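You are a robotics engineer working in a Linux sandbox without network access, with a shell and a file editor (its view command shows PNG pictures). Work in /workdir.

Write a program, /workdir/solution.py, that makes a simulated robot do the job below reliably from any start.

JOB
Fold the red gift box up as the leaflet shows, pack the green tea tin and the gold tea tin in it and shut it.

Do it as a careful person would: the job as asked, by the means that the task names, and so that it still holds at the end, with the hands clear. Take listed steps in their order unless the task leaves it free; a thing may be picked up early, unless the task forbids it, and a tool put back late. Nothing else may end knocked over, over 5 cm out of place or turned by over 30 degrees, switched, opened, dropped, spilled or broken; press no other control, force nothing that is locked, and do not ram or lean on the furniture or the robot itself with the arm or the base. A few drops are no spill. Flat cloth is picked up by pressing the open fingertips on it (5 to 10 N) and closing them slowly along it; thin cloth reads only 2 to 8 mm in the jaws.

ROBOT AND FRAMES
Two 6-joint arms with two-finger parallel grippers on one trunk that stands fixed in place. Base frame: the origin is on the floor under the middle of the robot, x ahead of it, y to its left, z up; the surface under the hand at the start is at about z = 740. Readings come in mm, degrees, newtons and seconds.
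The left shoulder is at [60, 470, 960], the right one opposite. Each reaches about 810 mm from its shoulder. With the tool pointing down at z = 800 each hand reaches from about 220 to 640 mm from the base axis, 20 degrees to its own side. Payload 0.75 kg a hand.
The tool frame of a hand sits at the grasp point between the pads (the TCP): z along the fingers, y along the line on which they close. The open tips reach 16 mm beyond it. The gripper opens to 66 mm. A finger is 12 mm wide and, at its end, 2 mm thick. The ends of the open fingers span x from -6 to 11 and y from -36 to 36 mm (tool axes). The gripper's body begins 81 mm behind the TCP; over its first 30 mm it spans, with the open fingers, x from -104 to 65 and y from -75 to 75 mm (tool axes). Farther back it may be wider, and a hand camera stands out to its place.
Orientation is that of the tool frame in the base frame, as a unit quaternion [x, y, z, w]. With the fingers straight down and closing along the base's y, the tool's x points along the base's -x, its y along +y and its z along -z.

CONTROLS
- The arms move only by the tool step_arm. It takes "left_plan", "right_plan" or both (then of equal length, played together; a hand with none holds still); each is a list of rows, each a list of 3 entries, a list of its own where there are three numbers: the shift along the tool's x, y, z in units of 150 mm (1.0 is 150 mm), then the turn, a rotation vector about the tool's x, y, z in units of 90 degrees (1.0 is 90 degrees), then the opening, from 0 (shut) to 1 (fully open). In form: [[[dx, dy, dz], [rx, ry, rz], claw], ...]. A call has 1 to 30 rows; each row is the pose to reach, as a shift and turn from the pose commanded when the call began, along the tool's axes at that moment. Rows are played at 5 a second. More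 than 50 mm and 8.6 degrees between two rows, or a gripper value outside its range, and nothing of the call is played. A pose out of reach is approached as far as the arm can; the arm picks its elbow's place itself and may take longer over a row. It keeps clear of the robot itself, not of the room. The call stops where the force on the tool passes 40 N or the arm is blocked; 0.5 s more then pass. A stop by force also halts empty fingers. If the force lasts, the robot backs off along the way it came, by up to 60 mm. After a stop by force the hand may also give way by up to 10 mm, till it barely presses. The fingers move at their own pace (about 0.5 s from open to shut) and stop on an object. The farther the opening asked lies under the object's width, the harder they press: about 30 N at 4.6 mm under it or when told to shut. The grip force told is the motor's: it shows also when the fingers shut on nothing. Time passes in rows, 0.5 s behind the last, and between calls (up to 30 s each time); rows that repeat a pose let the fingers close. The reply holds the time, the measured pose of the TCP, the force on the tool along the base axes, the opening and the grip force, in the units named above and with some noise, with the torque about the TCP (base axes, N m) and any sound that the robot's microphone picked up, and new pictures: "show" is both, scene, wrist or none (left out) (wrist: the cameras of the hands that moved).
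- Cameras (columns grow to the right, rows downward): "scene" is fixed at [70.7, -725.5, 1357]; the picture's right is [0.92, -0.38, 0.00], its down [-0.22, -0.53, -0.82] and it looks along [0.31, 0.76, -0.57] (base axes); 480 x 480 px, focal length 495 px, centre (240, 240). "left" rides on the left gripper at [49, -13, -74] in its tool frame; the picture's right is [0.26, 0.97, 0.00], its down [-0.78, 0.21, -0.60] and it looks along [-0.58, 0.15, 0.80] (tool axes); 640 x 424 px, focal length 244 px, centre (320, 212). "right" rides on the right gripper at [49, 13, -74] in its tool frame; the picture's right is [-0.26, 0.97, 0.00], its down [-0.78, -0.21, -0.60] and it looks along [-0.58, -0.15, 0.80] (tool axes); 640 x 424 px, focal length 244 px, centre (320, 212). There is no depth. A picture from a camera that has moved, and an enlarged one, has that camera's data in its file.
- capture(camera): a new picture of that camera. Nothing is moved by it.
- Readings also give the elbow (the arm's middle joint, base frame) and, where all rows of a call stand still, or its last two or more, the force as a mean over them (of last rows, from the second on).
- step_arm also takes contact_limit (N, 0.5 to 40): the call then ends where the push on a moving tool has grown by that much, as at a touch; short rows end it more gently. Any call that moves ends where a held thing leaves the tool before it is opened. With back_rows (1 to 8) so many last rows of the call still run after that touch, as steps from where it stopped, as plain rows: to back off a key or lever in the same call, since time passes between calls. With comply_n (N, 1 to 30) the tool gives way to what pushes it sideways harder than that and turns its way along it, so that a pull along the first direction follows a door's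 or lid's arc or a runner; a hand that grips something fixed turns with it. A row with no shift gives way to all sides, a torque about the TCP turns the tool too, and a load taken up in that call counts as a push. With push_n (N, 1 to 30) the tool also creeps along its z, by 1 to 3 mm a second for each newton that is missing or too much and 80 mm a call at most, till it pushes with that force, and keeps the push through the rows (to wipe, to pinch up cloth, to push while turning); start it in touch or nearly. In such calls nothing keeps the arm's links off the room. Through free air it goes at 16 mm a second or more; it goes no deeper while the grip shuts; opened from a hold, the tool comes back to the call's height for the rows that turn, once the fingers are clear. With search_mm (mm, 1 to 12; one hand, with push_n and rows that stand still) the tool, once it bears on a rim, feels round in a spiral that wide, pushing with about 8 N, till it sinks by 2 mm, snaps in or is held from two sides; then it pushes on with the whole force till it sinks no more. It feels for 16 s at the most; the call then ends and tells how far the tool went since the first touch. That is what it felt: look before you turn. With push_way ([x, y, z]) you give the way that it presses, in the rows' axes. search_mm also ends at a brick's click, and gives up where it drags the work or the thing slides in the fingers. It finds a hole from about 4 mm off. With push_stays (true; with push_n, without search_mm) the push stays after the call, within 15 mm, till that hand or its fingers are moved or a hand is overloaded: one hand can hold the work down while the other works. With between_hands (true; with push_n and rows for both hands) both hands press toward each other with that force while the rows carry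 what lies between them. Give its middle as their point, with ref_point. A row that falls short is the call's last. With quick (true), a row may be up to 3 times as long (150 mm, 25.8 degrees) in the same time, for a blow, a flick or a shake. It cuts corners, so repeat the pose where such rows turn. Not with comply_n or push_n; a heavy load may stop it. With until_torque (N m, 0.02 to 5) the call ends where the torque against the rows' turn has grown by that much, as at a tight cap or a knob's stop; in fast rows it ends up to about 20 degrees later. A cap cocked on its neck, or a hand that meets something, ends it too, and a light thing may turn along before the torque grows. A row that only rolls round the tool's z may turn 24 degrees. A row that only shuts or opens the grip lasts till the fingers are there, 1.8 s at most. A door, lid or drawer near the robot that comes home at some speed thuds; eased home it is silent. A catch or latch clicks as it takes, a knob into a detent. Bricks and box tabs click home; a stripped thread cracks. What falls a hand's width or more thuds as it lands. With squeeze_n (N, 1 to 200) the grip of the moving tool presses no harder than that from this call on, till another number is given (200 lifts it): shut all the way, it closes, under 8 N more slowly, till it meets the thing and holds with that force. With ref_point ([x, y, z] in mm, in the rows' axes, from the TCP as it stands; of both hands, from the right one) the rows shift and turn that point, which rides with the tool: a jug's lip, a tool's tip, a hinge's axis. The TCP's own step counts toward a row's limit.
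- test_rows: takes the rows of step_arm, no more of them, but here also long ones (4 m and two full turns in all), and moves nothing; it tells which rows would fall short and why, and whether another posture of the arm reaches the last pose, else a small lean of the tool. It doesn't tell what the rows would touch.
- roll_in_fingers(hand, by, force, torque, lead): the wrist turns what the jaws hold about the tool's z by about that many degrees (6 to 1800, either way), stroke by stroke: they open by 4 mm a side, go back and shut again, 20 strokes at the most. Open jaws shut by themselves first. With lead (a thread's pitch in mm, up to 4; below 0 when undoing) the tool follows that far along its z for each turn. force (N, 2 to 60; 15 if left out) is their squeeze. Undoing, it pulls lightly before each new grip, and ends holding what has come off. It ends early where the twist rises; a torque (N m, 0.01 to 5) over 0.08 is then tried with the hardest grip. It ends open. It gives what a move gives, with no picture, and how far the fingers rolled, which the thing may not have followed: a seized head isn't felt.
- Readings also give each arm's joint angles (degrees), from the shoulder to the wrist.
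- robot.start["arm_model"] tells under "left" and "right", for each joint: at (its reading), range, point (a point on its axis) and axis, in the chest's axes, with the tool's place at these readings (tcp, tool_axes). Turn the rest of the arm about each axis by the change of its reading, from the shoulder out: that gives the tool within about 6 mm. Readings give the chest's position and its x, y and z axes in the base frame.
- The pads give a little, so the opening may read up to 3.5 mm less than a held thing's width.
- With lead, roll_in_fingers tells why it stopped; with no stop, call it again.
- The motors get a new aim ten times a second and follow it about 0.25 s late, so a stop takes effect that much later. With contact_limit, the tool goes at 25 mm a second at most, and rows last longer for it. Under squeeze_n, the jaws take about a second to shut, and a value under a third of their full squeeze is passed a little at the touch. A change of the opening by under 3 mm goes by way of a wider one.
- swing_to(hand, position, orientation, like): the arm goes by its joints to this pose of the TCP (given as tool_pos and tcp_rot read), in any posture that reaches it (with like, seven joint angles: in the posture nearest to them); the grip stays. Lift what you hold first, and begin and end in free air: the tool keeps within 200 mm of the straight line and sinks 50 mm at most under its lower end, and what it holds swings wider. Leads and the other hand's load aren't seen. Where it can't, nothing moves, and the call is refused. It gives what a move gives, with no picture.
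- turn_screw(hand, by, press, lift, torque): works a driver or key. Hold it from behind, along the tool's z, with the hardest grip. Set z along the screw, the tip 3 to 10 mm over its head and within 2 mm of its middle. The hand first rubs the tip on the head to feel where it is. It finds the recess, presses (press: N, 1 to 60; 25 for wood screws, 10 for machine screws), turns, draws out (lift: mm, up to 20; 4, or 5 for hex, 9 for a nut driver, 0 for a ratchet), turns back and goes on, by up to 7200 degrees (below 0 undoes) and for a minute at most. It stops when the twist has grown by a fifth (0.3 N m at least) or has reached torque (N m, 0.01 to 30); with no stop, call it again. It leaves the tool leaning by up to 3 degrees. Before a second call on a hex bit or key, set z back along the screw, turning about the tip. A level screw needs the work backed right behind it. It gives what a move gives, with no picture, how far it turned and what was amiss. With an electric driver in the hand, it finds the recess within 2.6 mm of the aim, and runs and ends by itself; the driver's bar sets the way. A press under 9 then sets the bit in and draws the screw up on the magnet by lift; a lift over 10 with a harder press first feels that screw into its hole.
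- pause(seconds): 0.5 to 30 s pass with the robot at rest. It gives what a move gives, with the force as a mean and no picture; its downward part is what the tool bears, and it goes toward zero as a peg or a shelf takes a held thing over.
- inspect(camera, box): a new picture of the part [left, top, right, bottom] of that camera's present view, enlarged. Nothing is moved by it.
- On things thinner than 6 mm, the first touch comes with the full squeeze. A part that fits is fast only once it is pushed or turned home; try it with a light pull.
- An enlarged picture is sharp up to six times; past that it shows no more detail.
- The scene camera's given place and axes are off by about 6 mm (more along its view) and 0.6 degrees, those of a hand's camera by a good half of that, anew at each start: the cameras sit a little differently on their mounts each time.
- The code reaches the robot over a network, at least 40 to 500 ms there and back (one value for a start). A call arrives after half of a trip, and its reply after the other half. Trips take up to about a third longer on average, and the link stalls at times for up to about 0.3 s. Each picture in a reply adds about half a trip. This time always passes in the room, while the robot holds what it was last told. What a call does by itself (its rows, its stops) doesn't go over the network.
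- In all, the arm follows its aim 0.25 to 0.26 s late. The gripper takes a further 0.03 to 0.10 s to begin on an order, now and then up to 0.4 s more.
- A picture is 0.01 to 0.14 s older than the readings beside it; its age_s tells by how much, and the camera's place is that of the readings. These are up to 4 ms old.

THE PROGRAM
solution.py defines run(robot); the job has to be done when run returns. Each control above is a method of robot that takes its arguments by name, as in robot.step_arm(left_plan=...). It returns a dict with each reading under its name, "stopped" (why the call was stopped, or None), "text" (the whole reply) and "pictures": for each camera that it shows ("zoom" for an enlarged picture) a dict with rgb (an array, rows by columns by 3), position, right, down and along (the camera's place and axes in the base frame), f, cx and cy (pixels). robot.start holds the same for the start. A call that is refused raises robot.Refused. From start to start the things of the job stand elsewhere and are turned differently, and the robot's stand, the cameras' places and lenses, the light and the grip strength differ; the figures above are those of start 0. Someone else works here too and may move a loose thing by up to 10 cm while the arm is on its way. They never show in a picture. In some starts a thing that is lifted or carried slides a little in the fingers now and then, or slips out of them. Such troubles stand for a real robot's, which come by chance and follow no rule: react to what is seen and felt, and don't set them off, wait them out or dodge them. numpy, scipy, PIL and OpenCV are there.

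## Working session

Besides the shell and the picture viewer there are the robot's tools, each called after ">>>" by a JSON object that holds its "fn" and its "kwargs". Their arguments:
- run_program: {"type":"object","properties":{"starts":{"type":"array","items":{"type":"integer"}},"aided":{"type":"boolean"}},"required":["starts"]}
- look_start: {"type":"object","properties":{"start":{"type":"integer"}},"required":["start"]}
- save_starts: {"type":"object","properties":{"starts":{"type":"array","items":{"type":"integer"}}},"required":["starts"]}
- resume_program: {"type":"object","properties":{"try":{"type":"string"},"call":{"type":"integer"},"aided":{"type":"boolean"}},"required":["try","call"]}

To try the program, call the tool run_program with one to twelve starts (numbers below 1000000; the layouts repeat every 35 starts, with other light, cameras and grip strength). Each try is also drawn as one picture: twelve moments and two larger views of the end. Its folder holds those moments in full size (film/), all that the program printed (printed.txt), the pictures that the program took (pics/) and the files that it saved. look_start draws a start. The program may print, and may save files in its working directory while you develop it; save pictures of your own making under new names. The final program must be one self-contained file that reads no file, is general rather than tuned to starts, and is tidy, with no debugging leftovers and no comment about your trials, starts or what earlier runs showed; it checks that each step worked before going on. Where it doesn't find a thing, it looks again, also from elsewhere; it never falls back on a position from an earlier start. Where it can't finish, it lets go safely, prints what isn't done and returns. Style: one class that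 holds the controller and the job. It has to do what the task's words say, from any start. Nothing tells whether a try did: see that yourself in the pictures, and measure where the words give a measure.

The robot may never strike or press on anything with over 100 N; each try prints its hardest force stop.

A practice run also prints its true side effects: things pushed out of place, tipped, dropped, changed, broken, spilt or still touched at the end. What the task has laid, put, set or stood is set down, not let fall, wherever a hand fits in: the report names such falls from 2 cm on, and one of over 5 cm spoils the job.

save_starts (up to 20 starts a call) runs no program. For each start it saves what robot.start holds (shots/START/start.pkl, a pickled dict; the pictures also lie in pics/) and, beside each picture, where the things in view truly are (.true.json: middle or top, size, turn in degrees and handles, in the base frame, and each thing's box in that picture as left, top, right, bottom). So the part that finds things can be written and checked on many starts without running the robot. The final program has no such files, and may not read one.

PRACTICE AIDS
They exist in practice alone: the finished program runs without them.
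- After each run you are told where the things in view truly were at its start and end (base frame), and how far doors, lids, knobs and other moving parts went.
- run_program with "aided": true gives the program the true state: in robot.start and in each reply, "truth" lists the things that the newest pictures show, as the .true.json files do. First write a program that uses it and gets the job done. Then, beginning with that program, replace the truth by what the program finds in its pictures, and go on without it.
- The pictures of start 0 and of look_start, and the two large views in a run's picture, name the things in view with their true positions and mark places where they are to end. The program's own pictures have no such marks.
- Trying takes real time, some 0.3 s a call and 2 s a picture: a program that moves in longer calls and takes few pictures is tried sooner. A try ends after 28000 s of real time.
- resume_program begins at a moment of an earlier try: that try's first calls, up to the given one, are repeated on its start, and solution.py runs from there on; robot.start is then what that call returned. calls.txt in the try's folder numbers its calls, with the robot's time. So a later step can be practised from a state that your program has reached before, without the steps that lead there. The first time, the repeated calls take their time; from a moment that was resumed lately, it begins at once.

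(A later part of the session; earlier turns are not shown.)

```bash
cd /workdir && cat src/d_fold.py
```

```text
    # ------------------------------------------------------------------ hands at the box

    def on_panel(self, name, x, y, z=-CARD / 2, **angles):
        """A point of a panel, given on the flat blank, with that panel's crease or others at some angles."""
        state = self.state.copy()
        for key, angle in angles.items():
            state[SLOT[name if key == "angle" else key]] = angle
        axes, at = self.box_frames(state)[name]
        return at + axes @ vec(x, y, z)

    def stance(self, camera_side, lean_x=0.0, lean_y=0.0):
        """Tool axes with the fingers leaning toward the box's x and y, and the camera to a side."""
        fingers = unit(self.along_box(np.tan(np.radians(lean_x)), np.tan(np.radians(lean_y)), -1))
        closing = unit(np.cross(fingers, self.along_box(*camera_side)))
        return np.c_[np.cross(closing, fingers), closing, fingers]

    def inward(self, hand):
        return 1 if hand == self.front_hand else -1

    def leaning(self, hand, lean, lean_x=0.0):
        """Closing across the box, coming in from the hand's own end, with the camera on top."""
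        return self.stance((0, self.inward(hand)), lean_x, self.inward(hand) * lean)

    def across(self, lean):
        """Closing along the box, leaning toward the lid, with the camera toward the robot."""
        return self.stance((-self.far, 0), 0, lean)

    def behind(self, hand, lean):
        """Closing across the box, coming in from the hand's own end, with the camera underneath."""
        return self.stance((0, -self.inward(hand)), 0, self.inward(hand) * lean)

    @staticmethod
    def fingertip(axes, toward=None, width=OPENING):
        """The lowest point of the tip of the finger that lies toward a direction, or of the shut fingers."""
        y = 0 if toward is None else np.sign(axes[:, 1] @ toward) * width / 2
        return TIP + vec(-4.9 * np.clip(axes[2, 0] * 10, -1, 1), y, 1)

    def rise(self, hand, height):
        """Legs that take off the push and lift the fingers to a height over the table."""
        at, axes = self.aim(hand)
        tip = at + axes @ TIP
        return [dict(push=0 * UP, rows=1 + bool(self.arms[hand].push.any())),
                dict(to=vec(*tip[:2], max(tip[2], TABLE + height)), speed=16)]

    def over(self, hand, to, axes, ref=TIP, grip=None, height=85.0):
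        """Rows that rise, cross over at a height while the tool turns, and come down to a place."""
        above = vec(*to[:2], max(to[2], TABLE + height))
        for roll in (0, 90, -90):
            path = self.route(hand, *self.rise(hand, height), dict(axes=self.aim(hand)[1] @ turn(roll * UP)),
                              dict(to=above, axes=axes, ref=ref, grip=grip, rows=3), dict(to=to, ref=ref, speed=15))
            if self.joint_path(hand, path):
                break
        return path

    def move_over(self, hand, to, axes, ref=TIP, grip=None, height=85.0):
        self.play({hand: self.over(hand, to, axes, ref, grip, height)}, True)

    def stand_back(self, over_lid=85.0):
        """Takes both hands to where they see the box from its two ends; the lid's hand crosses at a height."""
        x, y, _ = self.state[SLOT["box"]]
        self.play({hand: self.over(hand, vec(np.clip(x, 360, 410), y + SIDE_OF[hand] * away, TABLE + 170),
                                   attitude(-90 * SIDE_OF[hand], 40, 180), grip=1, height=height)
                   for hand, away, height in ((self.front_hand, 150, 85), (self.lid_hand, 290, over_lid))}, True)

    def press(self, hand, spot, force):
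        """Rows that set the shut fingers down on a spot and push."""
        return self.route(hand, dict(to=spot, ref=self.fingertip(self.aim(hand)[1]), speed=4),
                          dict(push=-force * UP, rows=3))

    def hold(self, hand, y, axes, force=18.0):
        """Pins the card to the table on the box's middle line."""
        self.move_over(hand, self.on_box(0, y, 10), axes, self.fingertip(axes), 0)
        self.play({hand: self.press(hand, self.on_box(0, y, CARD), force)})

    def work(self, hand, path):
        """Plays rows of one hand; the other hand, which holds the card down, takes up their push."""
        other = HANDS[1 - HANDS.index(hand)]
        pose, arm = self.aim(other), self.arms[other]
        bearing = [(*pose, arm.grip, vec(*np.clip(-push[:2], -9, 9), arm.push[2])) for *_, push in path]
        self.play({hand: path, other: bearing})

    def trace(self, hand, tip, legs):
        return self.route(hand, *[{"ref": tip, **leg} for leg in legs])

    # ------------------------------------------------------------------ folding

    def pry(self, hand, creases, edge, hinge, axes, to, force=11.0):
        """Raises a flat panel by the friction of a finger that presses on its edge, harder if the edge slips off."""
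        out = self.along_box(*unit(np.subtract(edge, hinge)))
        tip, radius = self.fingertip(axes, out), norm(np.subtract(edge, hinge))

        def raised():
            return self.on_panel(creases[-1], *edge)[2] > TABLE + 4.5

        def hover(height):
            self.move_over(hand, self.on_box(*edge, 25) + 6 * out, axes, tip, 1, height)
            for name in creases:
                self.expect(name, self.angle(name), 6)
            self.glance(hand, creases[-1:])

        if not raised():
            hover(85)
        for push in (force, force + 2, force + 3):
            if raised():
                return
            spot, pivot = self.on_box(*edge), self.on_box(*hinge)
            legs = [dict(to=spot + 4 * out + 8 * UP, speed=12), dict(to=spot + 4 * out, speed=4, push=-3 * UP),
                    dict(to=spot, push=-push * out - 3 * UP, rows=5), dict(push=-push * out, rows=2)]
            for angle in np.radians(np.linspace(4, to, 9)):
                radial = out * np.cos(angle) + UP * np.sin(angle)
                legs.append(dict(to=pivot + radius * radial, speed=4, push=2 * UP - push * radial))
            legs.append(dict(to=spot + 9 * out + radius * radial * UP, speed=10, push=0 * UP))
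            self.work(hand, self.trace(hand, tip, legs))
            self.state[SLOT[creases[-1]]] = 6
            hover(45)
        if not raised():
            raise Failure("the card's edge slips off the finger")

    def swing(self, hand, edge, hinge, axes, start, to, wait):
        """Folds a raised panel far over with the inner face of a finger, so that it stands when let go."""
        edge, hinge = self.on_box(*edge), self.on_box(*hinge)
        out, radius, legs = unit(edge - hinge), norm(edge - hinge), []
        tip = self.fingertip(axes, out, OPENING / 2)
        for angle in np.linspace(start, to, int((to - start) / 12) + 2):
            radial = out * np.cos(np.radians(angle)) + UP * np.sin(np.radians(angle))
            outside = np.cross(radial, np.cross(out, UP))
            spot = hinge + CARD / 2 * (UP + outside) + radius * radial - 9 * (UP if angle < 90 else radial)
            spot[2] = max(spot[2], TABLE + 1.5)
            legs.append(dict(to=spot, speed=7, rows=1 if legs else 2,
                             push=-5 * radial * np.clip((85 - angle) / 25, 0, 1) - outside * np.clip(angle / 35, 1, 6)))
        self.move_over(hand, legs[0]["to"] + 8 * out + 15 * UP, axes, tip, 0.5, 35 + 0.6 * start)
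        legs.insert(0, dict(to=legs[0]["to"] + 7 * out, speed=10))
        self.work(hand, self.trace(hand, tip, legs + [dict(push=-4 * out - 10 * UP, rows=3)] * bool(wait)))
        if wait:
            self.robot.pause(seconds=wait)
        way_out = ((-0.54, 0.68), (-0.24, 0.87), (0.18, 0.98), (0.22, 1.6)) if wait else ((1, 0.75), (1, 1.7))
        self.work(hand, self.trace(hand, tip, [dict(to=hinge + radius * (x * out + z * UP), push=0 * UP, speed=10)
                                               for x, z in way_out]))

    def fold_up(self, hand, name, y, to, wait):
        """Folds a side wall or a wing of the lid; the finger works on it at y."""
        hinge, edge = PANELS[name][1][0], max((x for x, _ in PANELS[name][3]), key=abs)
        side = np.sign(edge)
        axes = self.easiest(hand, [self.leaning(hand, lean, -4 * side) for lean in (36, 32, 28, 39, 42)],
                            self.on_box(edge - 25 * side, y), self.on_box(35 * side, y, 20))
        self.pry(hand, [name], (edge, y), (hinge, y), axes, 2150 / abs(edge - hinge))
        y += 10 * np.sign(y)
        self.swing(hand, (edge, y), (hinge, y), axes, self.angle(name), to, wait)

    def fold_side(self, side, attempt):
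        self.hold(self.lid_hand, -36, self.leaning(self.lid_hand, 40))
        self.fold_up(self.front_hand, "side" + side, -40, 158 + 3 * attempt, 12)
        for name, angle in (("side", 91), ("front ear", -28), ("back ear", -30)):
            self.expect(name + side, angle, 8)

    def fold_ear(self, hand, name, to):
        """Swings an ear in with low pushes, which leave the side standing: first one finger, then the other."""
        side, end = np.sign(PANELS[name][3][0])
        out, start = self.along_box(side, 0), self.angle(name)

        def spot(angle, radius=46, height=10):
            return self.on_panel(name, side * (86.5 + height), end * (78.2 + radius), angle=angle)

        axes = self.easiest(hand, [self.leaning(hand, lean) for lean in (32, 28, 36, 40, 44, 25)],
                            self.on_box(112 * side, 35 * end, 10), self.on_box(15 * side, 70 * end, 10))
        outer, inner = self.fingertip(axes, out, 50), self.fingertip(axes, -out)
        self.move_over(hand, spot(start - 10), axes, outer, 50 / OPENING)
        legs = [dict(to=spot(angle), speed=7) for angle in np.linspace(start, 112, 9)]
        legs += [dict(to=spot(angle, radius), speed=10) for angle, radius in ((85, 46), (55, 50), (32, 58))]
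        legs += [dict(to=spot(40, 58), ref=inner, grip=1, speed=10, rows=4)]
        legs += [dict(to=spot(angle, 42), ref=inner, speed=7) for angle in np.linspace(60, to, 9)] + [dict(rows=10)]
        legs += [dict(to=spot(angle, 42), ref=inner, speed=10) for angle in np.linspace(to, 65, 6)[1:]]
        self.play({hand: self.trace(hand, outer, legs)})
        self.expect(name, 90, 8)

    def fold_ears(self, end, attempt):
        hand, other = (self.front_hand, self.lid_hand)[::1 if end == "front" else -1]
        self.hold(other, 20 if end == "front" else 10, self.leaning(other, 30 if end == "front" else 22))
        for side in self.sides:
            if self.angle(f"{end} ear{side}") < 80:
                self.fold_ear(hand, f"{end} ear{side}", 168 + 3 * attempt)
            self.expect("side" + side, self.angle("side" + side) - 3, 5)

    def right_sides(self, attempt):
        """Presses the sides upright again, which the work on the ears leaves leaning out."""
        hand, axes = self.front_hand, self.leaning(self.front_hand, 30)
        self.hold(self.lid_hand, 34, self.leaning(self.lid_hand, 22), 20)
        for side in self.sides:
            sign = int(side + "1")
            tip = self.fingertip(axes, self.along_box(sign, 0))
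            self.move_over(hand, self.on_box(112 * sign, -45, 40), axes, tip, 1)
            self.work(hand, self.trace(hand, tip, [
                dict(to=self.on_box((86 - 3 * attempt) * sign, -45, 40), speed=6, push=self.along_box(-3 * sign, 0)),
                dict(rows=10), dict(to=self.on_box(104 * sign, -45, 40), speed=8, push=0 * UP)]))
            self.expect("side" + side, 91, 4)

    def roll_rows(self, keys):
        """Rows that lead the inner wall with a fingertip through keys like those of ROLL."""
        def spot(key):
            place = self.on_panel("inner", 0, -141.4 - key[3], front=key[0], top=key[1], inner=key[2])
            return np.maximum(place, [-np.inf, -np.inf, TABLE + 3])

        path, width = [], self.arms[self.front_hand].grip * OPENING
        for a, b in zip(keys, keys[1:]):
            count = int(max(norm(spot(a) - spot(b)) / 5, abs(a[4] - b[4]) / 4, abs(a[5] - b[5]) / 10)) + 1
            for key in np.linspace(a, b, count + 1)[1:]:
                axes, width = self.across(key[4]), key[5] if abs(key[5] - width) > 3.1 else width
                path.append((spot(key) - axes @ self.fingertip(axes, self.along_box(0, 1), width), axes,
                             width / OPENING, self.along_box(0, *key[6:])))
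        return path

    def roll_front(self, attempt):
        """Raises the front wall and rolls its top and the inner wall over the ears."""
        hand = self.front_hand
        self.hold(self.lid_hand, 44, self.leaning(self.lid_hand, 30), 22)
        if self.angle("front") < 25:
            self.pry(hand, ["top", "inner"], (0, -193.3), (0, -138), self.across(6), 55, 10)
            axes = self.across(36)
            tip = self.fingertip(axes)
            self.move_over(hand, self.on_box(0, -204, 10), axes, tip, 0, 50)
            self.play({hand: self.trace(hand, tip, [dict(to=self.on_box(0, -201, 3), speed=4),
                                                    dict(to=self.on_box(0, -186, 3), speed=5)])})
            rows = self.roll_rows(ROLL)
        else:
            rows = self.roll_rows(ROLL[3:])
            at, axes, grip, _ = rows[0]
            self.move_over(hand, at + self.along_box(0, -20), axes, 0 * TIP, grip, 130)
        self.work(hand, rows)
        self.go(hand, self.on_box(0, -72, 24), self.across(-5), rows=2, push=-2 * UP)
        self.knead_front(0, -5)
        for side in self.sides:
            self.expect("front ear" + side, 90, 0.5)

    def clicked(self):
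        return self.heard.count("click") >= 2

    def knead_front(self, x, lean):
        """Pinches the rolled wall and rocks it, which lifts its tabs off the floor and sets them into their slots."""
        hand = self.front_hand
        self.go(hand, grip=0, rows=5)
        for _ in range(3):
            if not self.clicked():
                self.play({hand: self.route(hand, dict(to=self.on_box(x, -76, 24), axes=self.across(12), rows=5),
                                            dict(axes=self.across(lean), rows=5))})
        self.go(hand, grip=0.5, push=0 * UP, rows=3)
        for name, angle in (("front", 90), ("top", 80), ("inner", 99)):
            self.expect(name, angle, 3)

    def seat_front(self, attempt):
        """Presses on the rolled wall till its tabs click into the floor; where they miss, kneads it first."""
        hand, x = self.front_hand, (0, 0, 35)[attempt]
        if attempt:
            self.hold(self.lid_hand, 44, self.leaning(self.lid_hand, 30))
            self.move_over(hand, self.on_box(x, -76, 24), self.across(10), grip=0.6)
            self.knead_front(x, -9)
        self.move_over(hand, self.on_box(x, -77.5, 68), self.across(0), grip=0)
        self.play({hand: self.press(hand, self.on_box(x, -77.5, 56), 14 + 2 * attempt)})
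        self.robot.pause(seconds=0.5)

    def carry_tray(self, place):
        """Slides the tray over the table by its front wall."""
        hand = self.front_hand
        self.move_over(hand, self.on_box(0, -78, 29), self.across(0), grip=0.5)
        self.go(hand, grip=0, rows=5)
        if not 5 < self.arms[hand].width < 12:
            raise Failure("the front wall is not in the fingers")
        ahead = self.point(self.lid_hand) + [0, place[1] - self.state[SLOT["box"]][1], 0]
        self.state[SLOT["box"]] = place
        self.play({hand: self.line(hand, self.on_box(0, -78, 30), self.across(0), speed=15),
                   self.lid_hand: self.line(self.lid_hand, ahead, speed=20)})
        self.go(hand, grip=0.5, rows=4)

    def fold_wing(self, side, attempt):
        self.hold(self.front_hand, 220, self.across(33))
        self.fold_up(self.lid_hand, "wing" + side, 230, 170, 2 + 6 * attempt)
        self.expect("wing" + side, 99, 8)

    def fold_flap(self, attempt):
        """Folds the flap so far only that it will later spring against the inner wall and keep the lid shut."""
        self.hold(self.front_hand, 186, self.across(22))
        self.pry(self.lid_hand, ["flap"], (0, 332.7), (0, 287.7), self.across(-5), 52)
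        self.swing(self.lid_hand, (0, 332.7), (0, 287.7), self.across(-35), self.angle("flap"), 120 + 8 * attempt, 0)
        self.expect("flap", 60, 8)

    def lift_lid(self, to=55):
        """Takes the lid by its flap and creases it, so that it stays clear of the table."""
        hand, flap = self.lid_hand, self.angle("flap")

        def grip_at(lid, bend=0.0, along=22):
            return dict(to=self.on_panel("flap", 0, 287.7 + along, 0, lid=lid, flap=flap + bend),
                        axes=self.across(lid + flap + bend - 90), speed=12)

        self.move_over(hand, grip_at(0, along=70)["to"], grip_at(0)["axes"], grip=0.45)
        self.play({hand: self.route(hand, grip_at(0), dict(grip=0, rows=4),
                                    *[grip_at(part * to, -15 * part) for part in np.linspace(0.1, 1, 10)],
                                    dict(rows=10), *[grip_at(to - back) for back in (10, 20, 30)])})
        self.play({hand: self.route(hand, dict(grip=0.6, rows=4), grip_at(to - 30, along=80))})
        self.expect("lid", 20, 6)

    def on_lid(self, back, total, along, gap=0.0):
        """A point over the lid's outer face, with the back wall and the lid at angles to the table."""
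        return self.on_panel("lid", 0, 134.7 + along, -CARD / 2 - gap, back=back, lid=total - back)

    def raise_back(self, attempt):
        """Wedges a finger under the lid and raises the back wall by a push next to the crease between them."""
        hand, tip = self.lid_hand, TIP + [-4.9, 0, 1]
        self.hold(self.front_hand, -5, self.leaning(self.front_hand, 15), 22)
        if self.angle("back") + self.angle("lid") < 15:
            self.lift_lid()
            self.glance(hand, ["lid"])
            if self.angle("back") + self.angle("lid") < 12:
                raise Failure("the lid is still flat")
        self.move_over(hand, self.on_box(0, 335, 60), self.behind(hand, 46), tip, 0, 140)
        legs = [dict(to=self.on_box(0, 300, 24), speed=12)]
        legs += [dict(to=self.on_lid(0, total, np.interp(total, [20, 72], [132, 105])), speed=8 + total / 12,
                      axes=self.behind(hand, min(52, 44 + total / 5))) for total in np.linspace(10, 72, 10)]
        legs += [dict(to=self.on_lid(0, 78, 40), speed=10)]
        legs += [dict(to=self.on_lid(back, max(78, back + 30), 40), speed=5,
                      push=2 * self.along_box(0, -np.sin(np.radians(back)), np.cos(np.radians(back))))
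                 for back in range(0, 85, 6)]
        self.work(hand, self.trace(hand, tip, legs))
        self.robot.pause(seconds=8)
        self.work(hand, self.trace(hand, tip, [
            dict(to=self.on_lid(35, 62, 40), speed=8, push=0 * UP, axes=self.behind(hand, 68)),
            dict(to=self.on_box(0, 230, 75))]))
        self.expect("back", 42, 8)
        self.expect("lid", 24, 8)

    def shut_lid(self, attempt):
        """Swings the lid over the tray and tucks the flap in behind the front wall.

        The rear hand's upper finger leads the lid; its lower one comes behind the back wall and bears the tucking.
        """
        front, rear, tip = self.front_hand, self.lid_hand, TIP + [0, 0, 1]
        back, lid = self.angle("back"), min(self.angle("lid"), 44)
        led_to = max(148, back + self.angle("lid"))
        upper = self.fingertip(self.across(-60), self.along_box(0, -1), 52)

        def push_lid(back, total, rows=1):
            along = 38 if total < 130 else min(42, 35.6 / -np.cos(np.radians(total)))
            return dict(to=self.on_lid(back, total, along), speed=5, rows=rows,
                        axes=self.across(np.interp(total, [90, 148], [-60, -42])))

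        def push_flap(total, flap, force, gap=0):
            return dict(to=self.on_panel("flap", 0, 307.7, -CARD / 2 - 1 - gap, back=90, lid=total - 90, flap=flap),
                        rows=5, push=self.along_box(0, force))

        self.move_over(front, self.on_box(0, -100, 40), self.leaning(front, 40), grip=1)
        self.go(front, self.on_box(0, -83, 40), ref=TIP + [4.9, 0, 1], speed=4)
        near = [self.on_lid(back, back + lid, along) + self.along_box(0, gap) for along, gap in ((153, 35), (38, 18))]
        self.move_over(rear, near[0], self.across(-60), upper, 52 / OPENING)
        self.go(rear, near[1], ref=upper, free=True)
        self.work(rear, self.trace(rear, upper, [push_lid(at, at + max(lid, 28)) for at in np.linspace(back, 90, 5)]
                                   + [push_lid(90, total) for total in (135, 142, led_to)]))
        self.play({front: self.route(front, dict(to=self.on_box(0, -115, 45), push=0 * UP, speed=12),
                                     dict(to=self.on_box(0, -125, 125), axes=self.across(50), grip=0))}, True)
        for name, angle, spread in (("back", 90, 1), ("lid", led_to - 92, 4), ("flap", 61, 6)):
            self.expect(name, angle, spread)
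        self.glance(front)
        total, flap = 90 + self.angle("lid"), self.angle("flap")
        if total < 138:
            raise Failure("the lid has not come down")
        keys = [(total, flap, 0, 12), (total, flap + 2, 0), *np.maximum(TUCK, [total + 3, flap, 0])]
        self.play({front: self.trace(front, tip, [push_flap(*key) for key in keys]
                                     + [dict(to=self.on_box(0, -92, 68), push=0 * UP, speed=6)]),
                   rear: self.trace(rear, upper, [push_lid(90, key[0] + led_to - total - k / 2, 5)
                                                  for k, key in enumerate(keys)])})
        self.press_lid(0)
        self.go(rear, self.point(rear) + self.along_box(0, 25, 15), speed=5)

    def press_lid(self, attempt):
        """Presses the lid home, stepwise in case something blocks it, and gives its creases time to set."""
        hand = self.front_hand
        self.move_over(hand, self.on_box(0, -48, 100), self.across(50), grip=0, height=110)
        for height in (82, 72, 62):
            self.go(hand, self.on_box(0, -48, height), speed=4)
            if self.point(hand)[2] > TABLE + height + 10:
                raise Failure("the lid is blocked")
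        self.play({hand: self.press(hand, self.on_box(0, -48, 52), 5 + 3 * attempt)})
        self.robot.pause(seconds=10)
        self.play({hand: self.route(hand, *self.rise(hand, 100))})
        for name, angle in (("back", 88), ("lid", 92), ("flap", 88)):
            self.expect(name, angle, 4)
```

```bash
cd /workdir && cat src/c_see.py
```

```text
    # ------------------------------------------------------------------ seeing the box

    def box_frames(self, state=None):
        """For each panel the rotation and shift from the flat blank (z = 0 in mid card) to the base frame."""
        state = self.state if state is None else state
        x, y, yaw = state[SLOT["box"]]
        frames = {"floor": (turn(yaw * UP), vec(x, y, TABLE + CARD / 2))}
        for name in CREASES:
            parent, pivot, axis, _ = PANELS[name]
            (axes, at), pivot, fold = frames[parent], vec(*pivot, 0), turn(state[SLOT[name]] * vec(*axis, 0))
            frames[name] = (axes @ fold, at + axes @ (pivot - fold @ pivot))
        return frames

    def on_box(self, x, y, z=0.0):
        """A point of the box frame in the base frame."""
        box = self.state[SLOT["box"]]
        return turn(box[2] * UP) @ vec(x, y, z) + vec(box[0], box[1], TABLE)

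    def in_box(self, point):
        return turn(-self.state[SLOT["box"]][2] * UP) @ (point - self.on_box(0, 0))

    def along_box(self, x, y, z=0.0):
        return self.on_box(x, y, z) - self.on_box(0, 0)

    def angle(self, name):
        return self.state[SLOT[name]]

    def expect(self, name, angle, spread):
        """Forgets what was known of a crease."""
        slot = SLOT[name]
        self.state[slot] = angle
        self.covariance[slot, :] = self.covariance[:, slot] = 0
        self.covariance[slot, slot] = spread ** 2

    @staticmethod
    def outline_samples():
        """Points along the panels' edges: panel numbers, places and directions."""
        rows = []
        for number, name in enumerate(NAMES):
            corners = np.array(PANELS[name][3], float)
            for a, b in zip(corners, np.roll(corners, -1, 0)):
                count = int(norm(b - a) / 4.5)
                rows += [(number, *(a + (b - a) * (k + 0.5) / count), 0, *unit(b - a), 0) for k in range(count)]
        rows = np.array(rows)
        return SimpleNamespace(panel=rows[:, 0].astype(int), at=rows[:, 1:4], along=rows[:, 4:7])

    @staticmethod
    def faces(camera, frames):
        """The frames of those faces of the panels that a camera sees; the card's cut edges are not red."""
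        return [(axes, at + CARD / 2 * axes[:, 2] * np.sign((camera.at - at) @ axes[:, 2]))
                for axes, at in frames.values()]

    def outline_points(self, camera, frames):
        axes, at = (np.array(part)[self.outline.panel] for part in zip(*self.faces(camera, frames)))
        return np.einsum("nij,nj->ni", axes, self.outline.at) + at, np.einsum("nij,nj->ni", axes, self.outline.along)

    def make_view(self, name, picture):
        rgb = cv2.GaussianBlur(picture["rgb"].astype(np.float32), (0, 0), 0.7)
        bright = rgb.max(2)
        red = (rgb[..., 0] - rgb[..., 1:].max(2)) / (bright + 12)
        view = SimpleNamespace(name=name, picture=picture, rgb=rgb, bright=bright, red=red, slack=np.zeros(6),
                               card=(red > 0.3).astype(np.float32) - ((red < 0.22) & (bright > 70)))
        if name in HANDS:
            view.q, view.width = self.arms[name].read_q.copy(), self.arms[name].width
        return view

    def take(self, name):
        reply = self.robot.capture(camera=name)
        self.note(reply)
        return self.make_view(name, reply["pictures"][name])

    def take_close(self, points):
        """An enlarged view of the scene camera's, of some points and what lies round them."""
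        pixels, size = project(self.camera(self.scene), points)[0], vec(*self.scene.red.shape[::-1])
        half = min(np.ptp(pixels, axis=0).max() / 2 + 25, size.min() / 2)
        middle = np.clip((pixels.min(0) + pixels.max(0)) / 2, half, size - half)
        reply = self.robot.inspect(camera="scene", box=[int(edge) for edge in (*(middle - half), *(middle + half))])
        return self.make_view("scene", reply["pictures"]["zoom"])

    def camera(self, view, state=None):
        """The camera of a view; slack is what this one picture's place differs by from the model's."""
        own, picture = (self.state if state is None else state)[SLOT[view.name]], view.picture
        if view.name in HANDS:
            tool_at, tool_axes = self.forward(self.arms[view.name], view.q + own[:6])[:2]
            flip = SIDE_OF[view.name]
            at = tool_at + tool_axes @ (CAMERA_AT * [1, flip, 1] + own[6:9])
            axes = tool_axes @ turn(own[9:]) @ (CAMERA_AXES * np.outer([1, flip, 1], [flip, 1, 1]))
        else:
            at = picture["position"] + own[:3]
            axes = turn(own[3:]) @ np.array([picture["right"], picture["down"], picture["along"]]).T
        return SimpleNamespace(at=at + view.slack[:3], axes=turn(view.slack[3:]) @ axes, f=picture["f"],
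                               centre=vec(picture["cx"], picture["cy"]) - 0.5)

    def silhouette(self, camera, frames, shape, scale):
        """The box's mask, at a multiple of the picture's size."""
        mask = np.zeros((scale * shape[0], scale * shape[1]), np.uint8)
        for name, (axes, at) in zip(frames, self.faces(camera, frames)):
            corners = np.array(PANELS[name][3]) @ axes[:, :2].T + at
            depth, kept = (corners - camera.at) @ camera.axes[:, 2] - 8, []
            for k in range(len(corners)):
                if depth[k - 1] * depth[k] < 0:
                    kept.append(corners[k] + (corners[k - 1] - corners[k]) * depth[k] / (depth[k] - depth[k - 1]))
                if depth[k] > 0:
                    kept.append(corners[k])
            if len(kept) > 2:
                pixels = scale * (project(camera, np.array(kept))[0] + 0.5) - 0.5
                cv2.fillPoly(mask, [np.round(8 * pixels).astype(np.int32)], 1, shift=3)
        return mask

    def match_outline(self, view, camera, frames, reach):
        """Samples on the box's silhouette, the edges found near them in the picture, and their normals."""
        points, along = self.outline_points(camera, frames)
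        pixels, depth = project(camera, points)
        tangent = project(camera, points + along)[0] - pixels
        normal = tangent[:, ::-1] * [1, -1] / (np.linalg.norm(tangent, axis=1)[:, None] + 1e-9)
        size = np.array(view.red.shape[::-1])
        mask = self.silhouette(camera, frames, view.red.shape, 2)

        def covered(distance):
            spot = np.clip(np.round(2 * (pixels + normal * distance) + 0.5).astype(int), 0, 2 * size - 1)
            return mask[spot[:, 1], spot[:, 0]] > 0

        ahead, behind = (covered(s) | covered(2.5 * s) | covered(4 * s) for s in (1, -1))
        seen = (depth > 20) & np.all((pixels > 3) & (pixels < size - 4), axis=1)
        chosen = np.flatnonzero(seen & ((~ahead & covered(-1)) | (~behind & covered(1))))
        normal[ahead] *= -1
        if not len(chosen):
            return chosen, np.zeros((0, 2)), np.zeros((0, 2))
        steps = np.arange(-reach - 3, reach + 3.01, 0.5)
        ray = pixels[chosen, None] + normal[chosen, None] * steps[:, None]
        red, bright = sample(view.red, ray), sample(view.bright, ray)
        level = 0.45 * (red[:, :-10] + red[:, 10:])
        edge = ((red[:, :-10] > 0.36) & (red[:, 10:] < 0.25) & (bright[:, 10:] > 0.55 * bright[:, :-10])
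                & (red[:, 4:-6] >= level) & (red[:, 5:-5] < level))
        found = edge.any(1)
        rows, k = np.flatnonzero(found), np.where(edge, np.abs(steps[5:-5]), 1e9).argmin(1)[found]
        before, after = red[rows, k + 4], red[rows, k + 5]
        distance = steps[k + 4] + 0.5 * (before - level[rows, k]) / (before - after)
        chosen = chosen[found]
        return chosen, pixels[chosen] + normal[chosen] * distance[:, None], normal[chosen]

    def linearise(self, view, state, frames, reach):
        """Pixel misses of a view and their derivatives by the state and by the view's slack."""
        camera = self.camera(view, state)
        chosen, edges, normal = self.match_outline(view, camera, frames, reach)
        points = self.outline_points(camera, frames)[0][chosen]
        pixels, depth = project(camera, points)
        local = np.c_[normal * camera.f, -np.sum(normal * (pixels - camera.centre), 1)] / depth[:, None]
        by_point = local @ camera.axes.T
        by_camera = -np.c_[by_point, np.radians(np.cross(points - camera.at, by_point))]
        by_state = np.zeros((len(chosen), STATE_SIZE))
        for slot in range(STATE_SIZE)[SLOT[view.name]]:
            moved = self.camera(view, state + 0.01 * (np.arange(STATE_SIZE) == slot))
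            by_state[:, slot] = by_camera @ np.r_[moved.at - camera.at, turn_of(moved.axes @ camera.axes.T)] / 0.01
        by_state[:, SLOT["box"]] = np.c_[by_point[:, :2],
                                         np.radians(np.cross(points - frames["floor"][1], by_point)[:, 2])]
        for number, name in enumerate(NAMES):
            own = self.outline.panel[chosen] == number
            while name != "floor" and own.any():
                (parent, pivot, axis, _), (axes, at) = PANELS[name], frames[name]
                lever = np.cross(points[own] - axes @ vec(*pivot, 0) - at, by_point[own])
                by_state[own, SLOT[name]] = np.radians(lever @ axes @ vec(*axis, 0))
                name = parent
        return np.sum((pixels - edges) * normal, 1), by_state, by_camera

    def fit(self, views, reaches, guess=None):
        """Refines the state by the box's outline in some views; gives the new state and its covariance."""
        state = (self.state if guess is None else guess).copy()
        size = STATE_SIZE + 6 * len(views)
        prior = np.zeros((size, size))
        prior[:STATE_SIZE, :STATE_SIZE] = np.linalg.inv(self.covariance)
        slack = [[1.2] * 3 + [0.25] * 3 if view.name in HANDS else [0.3] * 3 + [0.02] * 3 for view in views]
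        prior[STATE_SIZE:, STATE_SIZE:] = np.diag(np.ravel(slack) ** -2.0)
        for view in views:
            view.slack = np.zeros(6)
        for reach in reaches:
            frames, misses, slopes = self.box_frames(state), [], []
            for k, view in enumerate(views):
                miss, by_state, by_slack = self.linearise(view, state, frames, reach)
                slope = np.zeros((len(miss), size))
                slope[:, :STATE_SIZE], slope[:, STATE_SIZE + 6 * k:STATE_SIZE + 6 * k + 6] = by_state, by_slack
                misses.append(miss)
                slopes.append(slope)
            miss, slope, step = np.concatenate(misses), np.vstack(slopes), np.zeros(size)
            strayed = np.concatenate([state - self.state] + [view.slack for view in views])
            for _ in range(4):
                weight = 1 / (1 + ((miss + slope @ step) / (reach / 3)) ** 2) / (1 + reach / 3) ** 2
                information = prior + slope.T @ (slope * weight[:, None])
                step = -np.linalg.solve(information, prior @ strayed + slope.T @ (weight * miss))
            state += step[:STATE_SIZE]
            for k, view in enumerate(views):
                view.slack = view.slack + step[STATE_SIZE + 6 * k:][:6]
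        return state, np.linalg.inv(information)[:STATE_SIZE, :STATE_SIZE]

    def agreement(self, views, state):
        """How many more red pixels than other ones the box covers; the dark robot does not count."""
        frames = self.box_frames(state)
        return sum(float(np.sum(view.card * self.silhouette(self.camera(view, state), frames, view.red.shape, 1)))
                   for view in views)

    def update(self, views, tries=1, reaches=(16, 12, 8, 5, 3, 3)):
        """Takes views into the estimate, from the best of several first guesses."""
        random, results = np.random.default_rng(0), []
        for guess in [self.state, *random.multivariate_normal(self.state, self.covariance, tries - 1)]:
            state, covariance = self.fit(views, reaches, guess)
            results.append((self.agreement(views, state), state, covariance))
        _, self.state, self.covariance = max(results, key=lambda result: result[0])

    def look(self, *hands, shift=3.0, scan=(), earlier=None):
        """Finds the box anew. The creases in scan may stand far from what is expected, or as in an earlier state."""
        self.covariance[SLOT["box"], SLOT["box"]] += np.diag(np.square([shift, shift, shift / 2]))
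        views = [self.take(hand) for hand in hands]
        views.append(self.take_close(self.outline_points(self.camera(self.scene), self.box_frames())[0]))
        slots = np.r_[SLOT["box"], [SLOT[name] for name in scan]].astype(int)
        steps, expected, reaches = vec(4, 4, 1.5, *[5] * len(scan)), self.state.copy(), (12, 8, 5, 3, 3)

        def score(state):
            return self.agreement(views, state) - 25 * np.abs((state - expected)[slots] / steps).sum()

        def placed(values):
            state = expected.copy()
            state[slots] = values
            return state

        def rating(values):
            possible = all(-60 < angle < STOPS.get(name, 125) for name, angle in zip(scan, values[3:]))
            return score(placed(values)) if possible else -np.inf

        guesses = [expected[slots]] + [earlier[slots] for _ in scan[:1] if earlier is not None]
        ways = np.diag(steps)
        opposed = [ways[k + 3] - ways[k + 4] for k, name in enumerate(scan[1:]) if PANELS[name][0] == scan[k]]
        found = max((climb(rating, guess, np.vstack([ways, *opposed])) for guess in guesses), key=rating)
        moved = np.abs(found - expected[slots]) > 1.5 * steps
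        best = self.fit(views, reaches)
        if moved.any():
            to_beat = score(best[0])
            self.state[slots[moved]] = found[moved]
            self.covariance[slots[moved], slots[moved]] += (2 * steps[moved]) ** 2
            other = self.fit(views, reaches)
            best = other if score(other[0]) > to_beat else best
        self.state, self.covariance = best
        return views

    def glance(self, hand, scan=()):
        """A look in the middle of a step, which cannot go on if the box has been moved."""
        before = self.state[SLOT["box"]].copy()
        self.look(hand, shift=1.5, scan=scan)
        if np.any(np.abs(self.state[SLOT["box"]] - before) > [15, 15, 6]):
            raise Failure("the box is not where it was")

    def calibrate_mount(self, view):
        """Finds how a hand's camera sits, from the edges of the open fingers' tips."""
        slots = np.arange(STATE_SIZE)[SLOT[view.name]][6:]
        at, axes = self.forward(self.arms[view.name], view.q + self.offsets(view.name))[:2]
        points, along = [], []
        for side in (1, -1):
            for a, b in np.array(FINGER_EDGES):
                for part in np.linspace(0.2, 0.8, 8):
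                    points.append(at + axes @ ((a + part * (b - a) + [0, view.width / 2, 0]) * [1, side, 1]))
                    along.append(axes @ (unit(b - a) * [1, side, 1]))
        points, along, light = np.array(points), np.array(along), np.log(view.bright + 10)

        def seen_with(mount):
            state = self.state.copy()
            state[slots] = mount
            return project(self.camera(view, state), points)[0], project(self.camera(view, state), points + along)[0]

        mount = self.state[slots].copy()
        pixels, ahead = seen_with(mount)
        normal = (ahead - pixels)[:, ::-1] * [1, -1] / np.linalg.norm(ahead - pixels, axis=1)[:, None]
        shifts = np.mgrid[-36:37, -36:37].reshape(2, -1).T
        edges = np.zeros_like(pixels)
        for half in (slice(0, 24), slice(24, 48)):
            normal[half] *= np.sign(np.sum(normal[half] * (pixels[half] - pixels[half].mean(0)), 1))[:, None]
            spots = pixels[half] + shifts[:, None]
            contrast = sample(light, spots + 2.5 * normal[half]) - sample(light, spots - 2.5 * normal[half])
            edges[half] = spots[np.nansum(np.minimum(contrast, 0.7), 1).argmax()]
        steps = np.arange(-5, 5.01, 0.25)
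        rise = np.diff(sample(view.bright, edges[:, None] + normal[:, None] * steps[:, None]))
        rise = np.maximum(rise - 0.5 * rise.max(1, keepdims=True), 0) + 1e-9
        edges += normal * (rise @ (steps[1:] - 0.125) / rise.sum(1))[:, None]
        prior = np.linalg.inv(self.covariance[np.ix_(slots, slots)])
        for scale in (10, 3, 1, 1):
            misses = np.array([np.sum((seen_with(mount + 0.01 * nudge)[0] - edges) * normal, 1)
                               for nudge in np.eye(7, 6, -1)])
            miss, slope = misses[0], (misses[1:] - misses[0]).T / 0.01
            weight = 0.25 / (1 + (miss / scale) ** 2)
            information = prior + slope.T @ (slope * weight[:, None])
            mount -= np.linalg.solve(information, prior @ (mount - self.state[slots]) + slope.T @ (weight * miss))
        if np.mean(np.abs(miss) < 1.2) < 0.75:
            return False
        self.state[slots], self.covariance[np.ix_(slots, slots)] = mount, np.linalg.inv(information)
        return True

    def find_shape(self, views, evidence, outlines, height, yaws):
        """Where some flat outlines best cover what the views' evidence shows at a height: score, x, y and yaw."""
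        cell, total, weight = 6.0, 0, 0
        xs, ys = np.meshgrid(np.arange(60, 860, cell), np.arange(-700, 700, cell))
        for view, image in zip(views, evidence):
            camera = self.camera(view)
            pixels, depth = project(camera, np.stack([xs, ys, 0 * xs + TABLE + height], -1))
            steep = (depth > 0) & (np.hypot(xs - camera.at[0], ys - camera.at[1]) < 2.8 * (camera.at[2] - TABLE))
            seen = np.nan_to_num(sample(image, pixels)) * steep * (1.0 if view.name == "scene" else 0.6)
            total, weight = total + seen, weight + np.abs(seen)
        ground, best = np.pad(total / np.maximum(weight, 0.6), 60).astype(np.float32), (-1e9,)
        for yaw in yaws:
            shape = np.zeros((121, 121), np.float32)
            for corners in outlines:
                spots = np.array(corners) @ turn(yaw * UP)[:2, :2].T / cell + 60
                cv2.fillPoly(shape, [np.round(spots * 8).astype(np.int32)], 1, shift=3)
            _, score, _, (column, row) = cv2.minMaxLoc(cv2.matchTemplate(ground, shape, cv2.TM_CCORR))
            best = max(best, (score / shape.sum(), xs[row, column], ys[row, column], yaw))
        return best[0], vec(*best[1:])

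    def on_map(self, view, image):
        """An image of a view, laid out on the map of the table."""
        pixels, depth = project(self.camera(view), MAP)
        return sample(image.astype(np.float32), np.where(depth[..., None] > 0, pixels, -9))

    def table_colour(self, views):
        """The logarithm of the table's colour, as the views of one camera show it round the blank."""
        middle = (np.abs(MAP[..., 0] - 445) < 65) & (np.abs(MAP[..., 1]) < 360)
        colours = [self.on_map(view, view.rgb)[middle & (self.on_map(view, (view.bright > 80) & (view.red < 0.2)) == 1)]
                   for view in views]
        return np.log(np.median(np.vstack(colours), 0) + 8)

    def free_table(self, views):
        """The map of where any view shows the table's colour, the blank or a tin."""
        free = False
        for view in views:
            red, _, blue = (np.log(view.rgb + 8) - self.table[view.name]).transpose(2, 0, 1)
            shown = self.silhouette(self.camera(view), self.box_frames(), red.shape, 1)
            shown |= (view.bright > 80) & (view.red < 0.2) & (red - blue > -0.13)
            free |= self.on_map(view, shown) > 0.5
        for place in self.tins.values():
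            free |= self.footprint(place, 10)
        return cv2.morphologyEx(free.astype(np.uint8), cv2.MORPH_CLOSE, KERNEL) > 0

    @staticmethod
    def footprint(place, margin):
        """The map of what a tin covers, with a margin."""
        own = (MAP - vec(*place[:2], TABLE)) @ turn(place[2] * UP)
        return np.all(np.abs(own[..., :2]) < np.max(TIN_OUTLINE, 0) + margin, -1)

    # ------------------------------------------------------------------ seeing the tins

    def tin_evidence(self, view, colour):
        """1 where a view shows a tin's colour, below 0 on table and card, 0 on the robot and on what is in the box."""
        red, green, blue = (np.log(view.rgb + 8) - self.table[view.name]).transpose(2, 0, 1)
        yellow, warm, card = green - blue, red - green, view.red > 0.3
        tint = np.min([-warm - 0.2, yellow + 0.25] if colour == "green" else
                      [yellow - 0.03, 0.7 * (warm + yellow - 0.08), warm + 0.1, 0.55 - warm], 0)
        frames = self.box_frames()
        boxed, printed = (self.silhouette(self.camera(view), part, card.shape, 1) > 0
                          for part in (frames, {"lid": frames["lid"]}))
        tint -= np.maximum(60 - view.bright, 0) / 150 + printed
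        unknown = (view.bright < 70) | (yellow < -0.1) & (view.red < 0.15) | boxed
        return np.clip(tint / 0.12, np.where(card, -0.25, np.where(unknown, 0, -1)), 1).astype(np.float32)

    @staticmethod
    def tin_corners(place, floor=0.0, margin=0.0):
        corners = [(x, y, z) for x, y in TIN_OUTLINE + margin * np.sign(TIN_OUTLINE) for z in (0, TIN_HEIGHT)]
        return corners @ turn(place[2] * UP).T + vec(*place[:2], TABLE + floor)

    def find_tin(self, colour, views):
        """The x, y and yaw of a tin that lies flat, from the first view that shows most of it, or None.

        Its label and the glare on it lack its colour, so the hull of the coloured patches stands for it.
        What lies far beyond the place where it was last seen is something else.
        """
        farthest = max(abs(self.tins[colour][1]), 330) + 130 if colour in self.tins else np.inf
        for view in views:
            evidence, camera = self.tin_evidence(view, colour), self.camera(view)
            search = partial(self.find_shape, [view], outlines=[TIN_OUTLINE], height=TIN_HEIGHT - 4,
                             yaws=range(0, 180, 10))
            for _ in range(3):
                share, place = search([np.where(evidence == 1, 1, np.clip(evidence, -0.25, 0))])
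                core, near = (hull_mask(project(camera, self.tin_corners(place, 0, margin))[0], evidence.shape)
                              for margin in (0, 30))
                tinted = cv2.morphologyEx(near * (evidence > 0.33), cv2.MORPH_OPEN, KERNEL)
                count, patches = cv2.connectedComponents(tinted)
                own = np.bincount(patches[core > 0], minlength=count) > 0.4 * np.bincount(patches.ravel())
                pixels = np.argwhere(own[patches] * tinted)[:, ::-1]
                if share < 0.08 or not len(pixels):
                    break
                evidence[cv2.erode(hull_mask(pixels, evidence.shape), KERNEL) > 0] = 1
                share, place = search([evidence])
                if share > 0.5 and abs(place[1]) < farthest:
                    sums, floor = np.pad(evidence, 1).cumsum(1), CARD * self.in_tray(place)
                    return climb(lambda place: enclosed(sums, project(camera, self.tin_corners(place, floor))[0] + 1),
                                 place, np.eye(3) / 4)
                evidence[near > 0] = 0
        return None

    def in_tray(self, place):
        return bool(np.all(np.abs(self.in_box(vec(*place[:2], TABLE))[:2]) < 80))
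```

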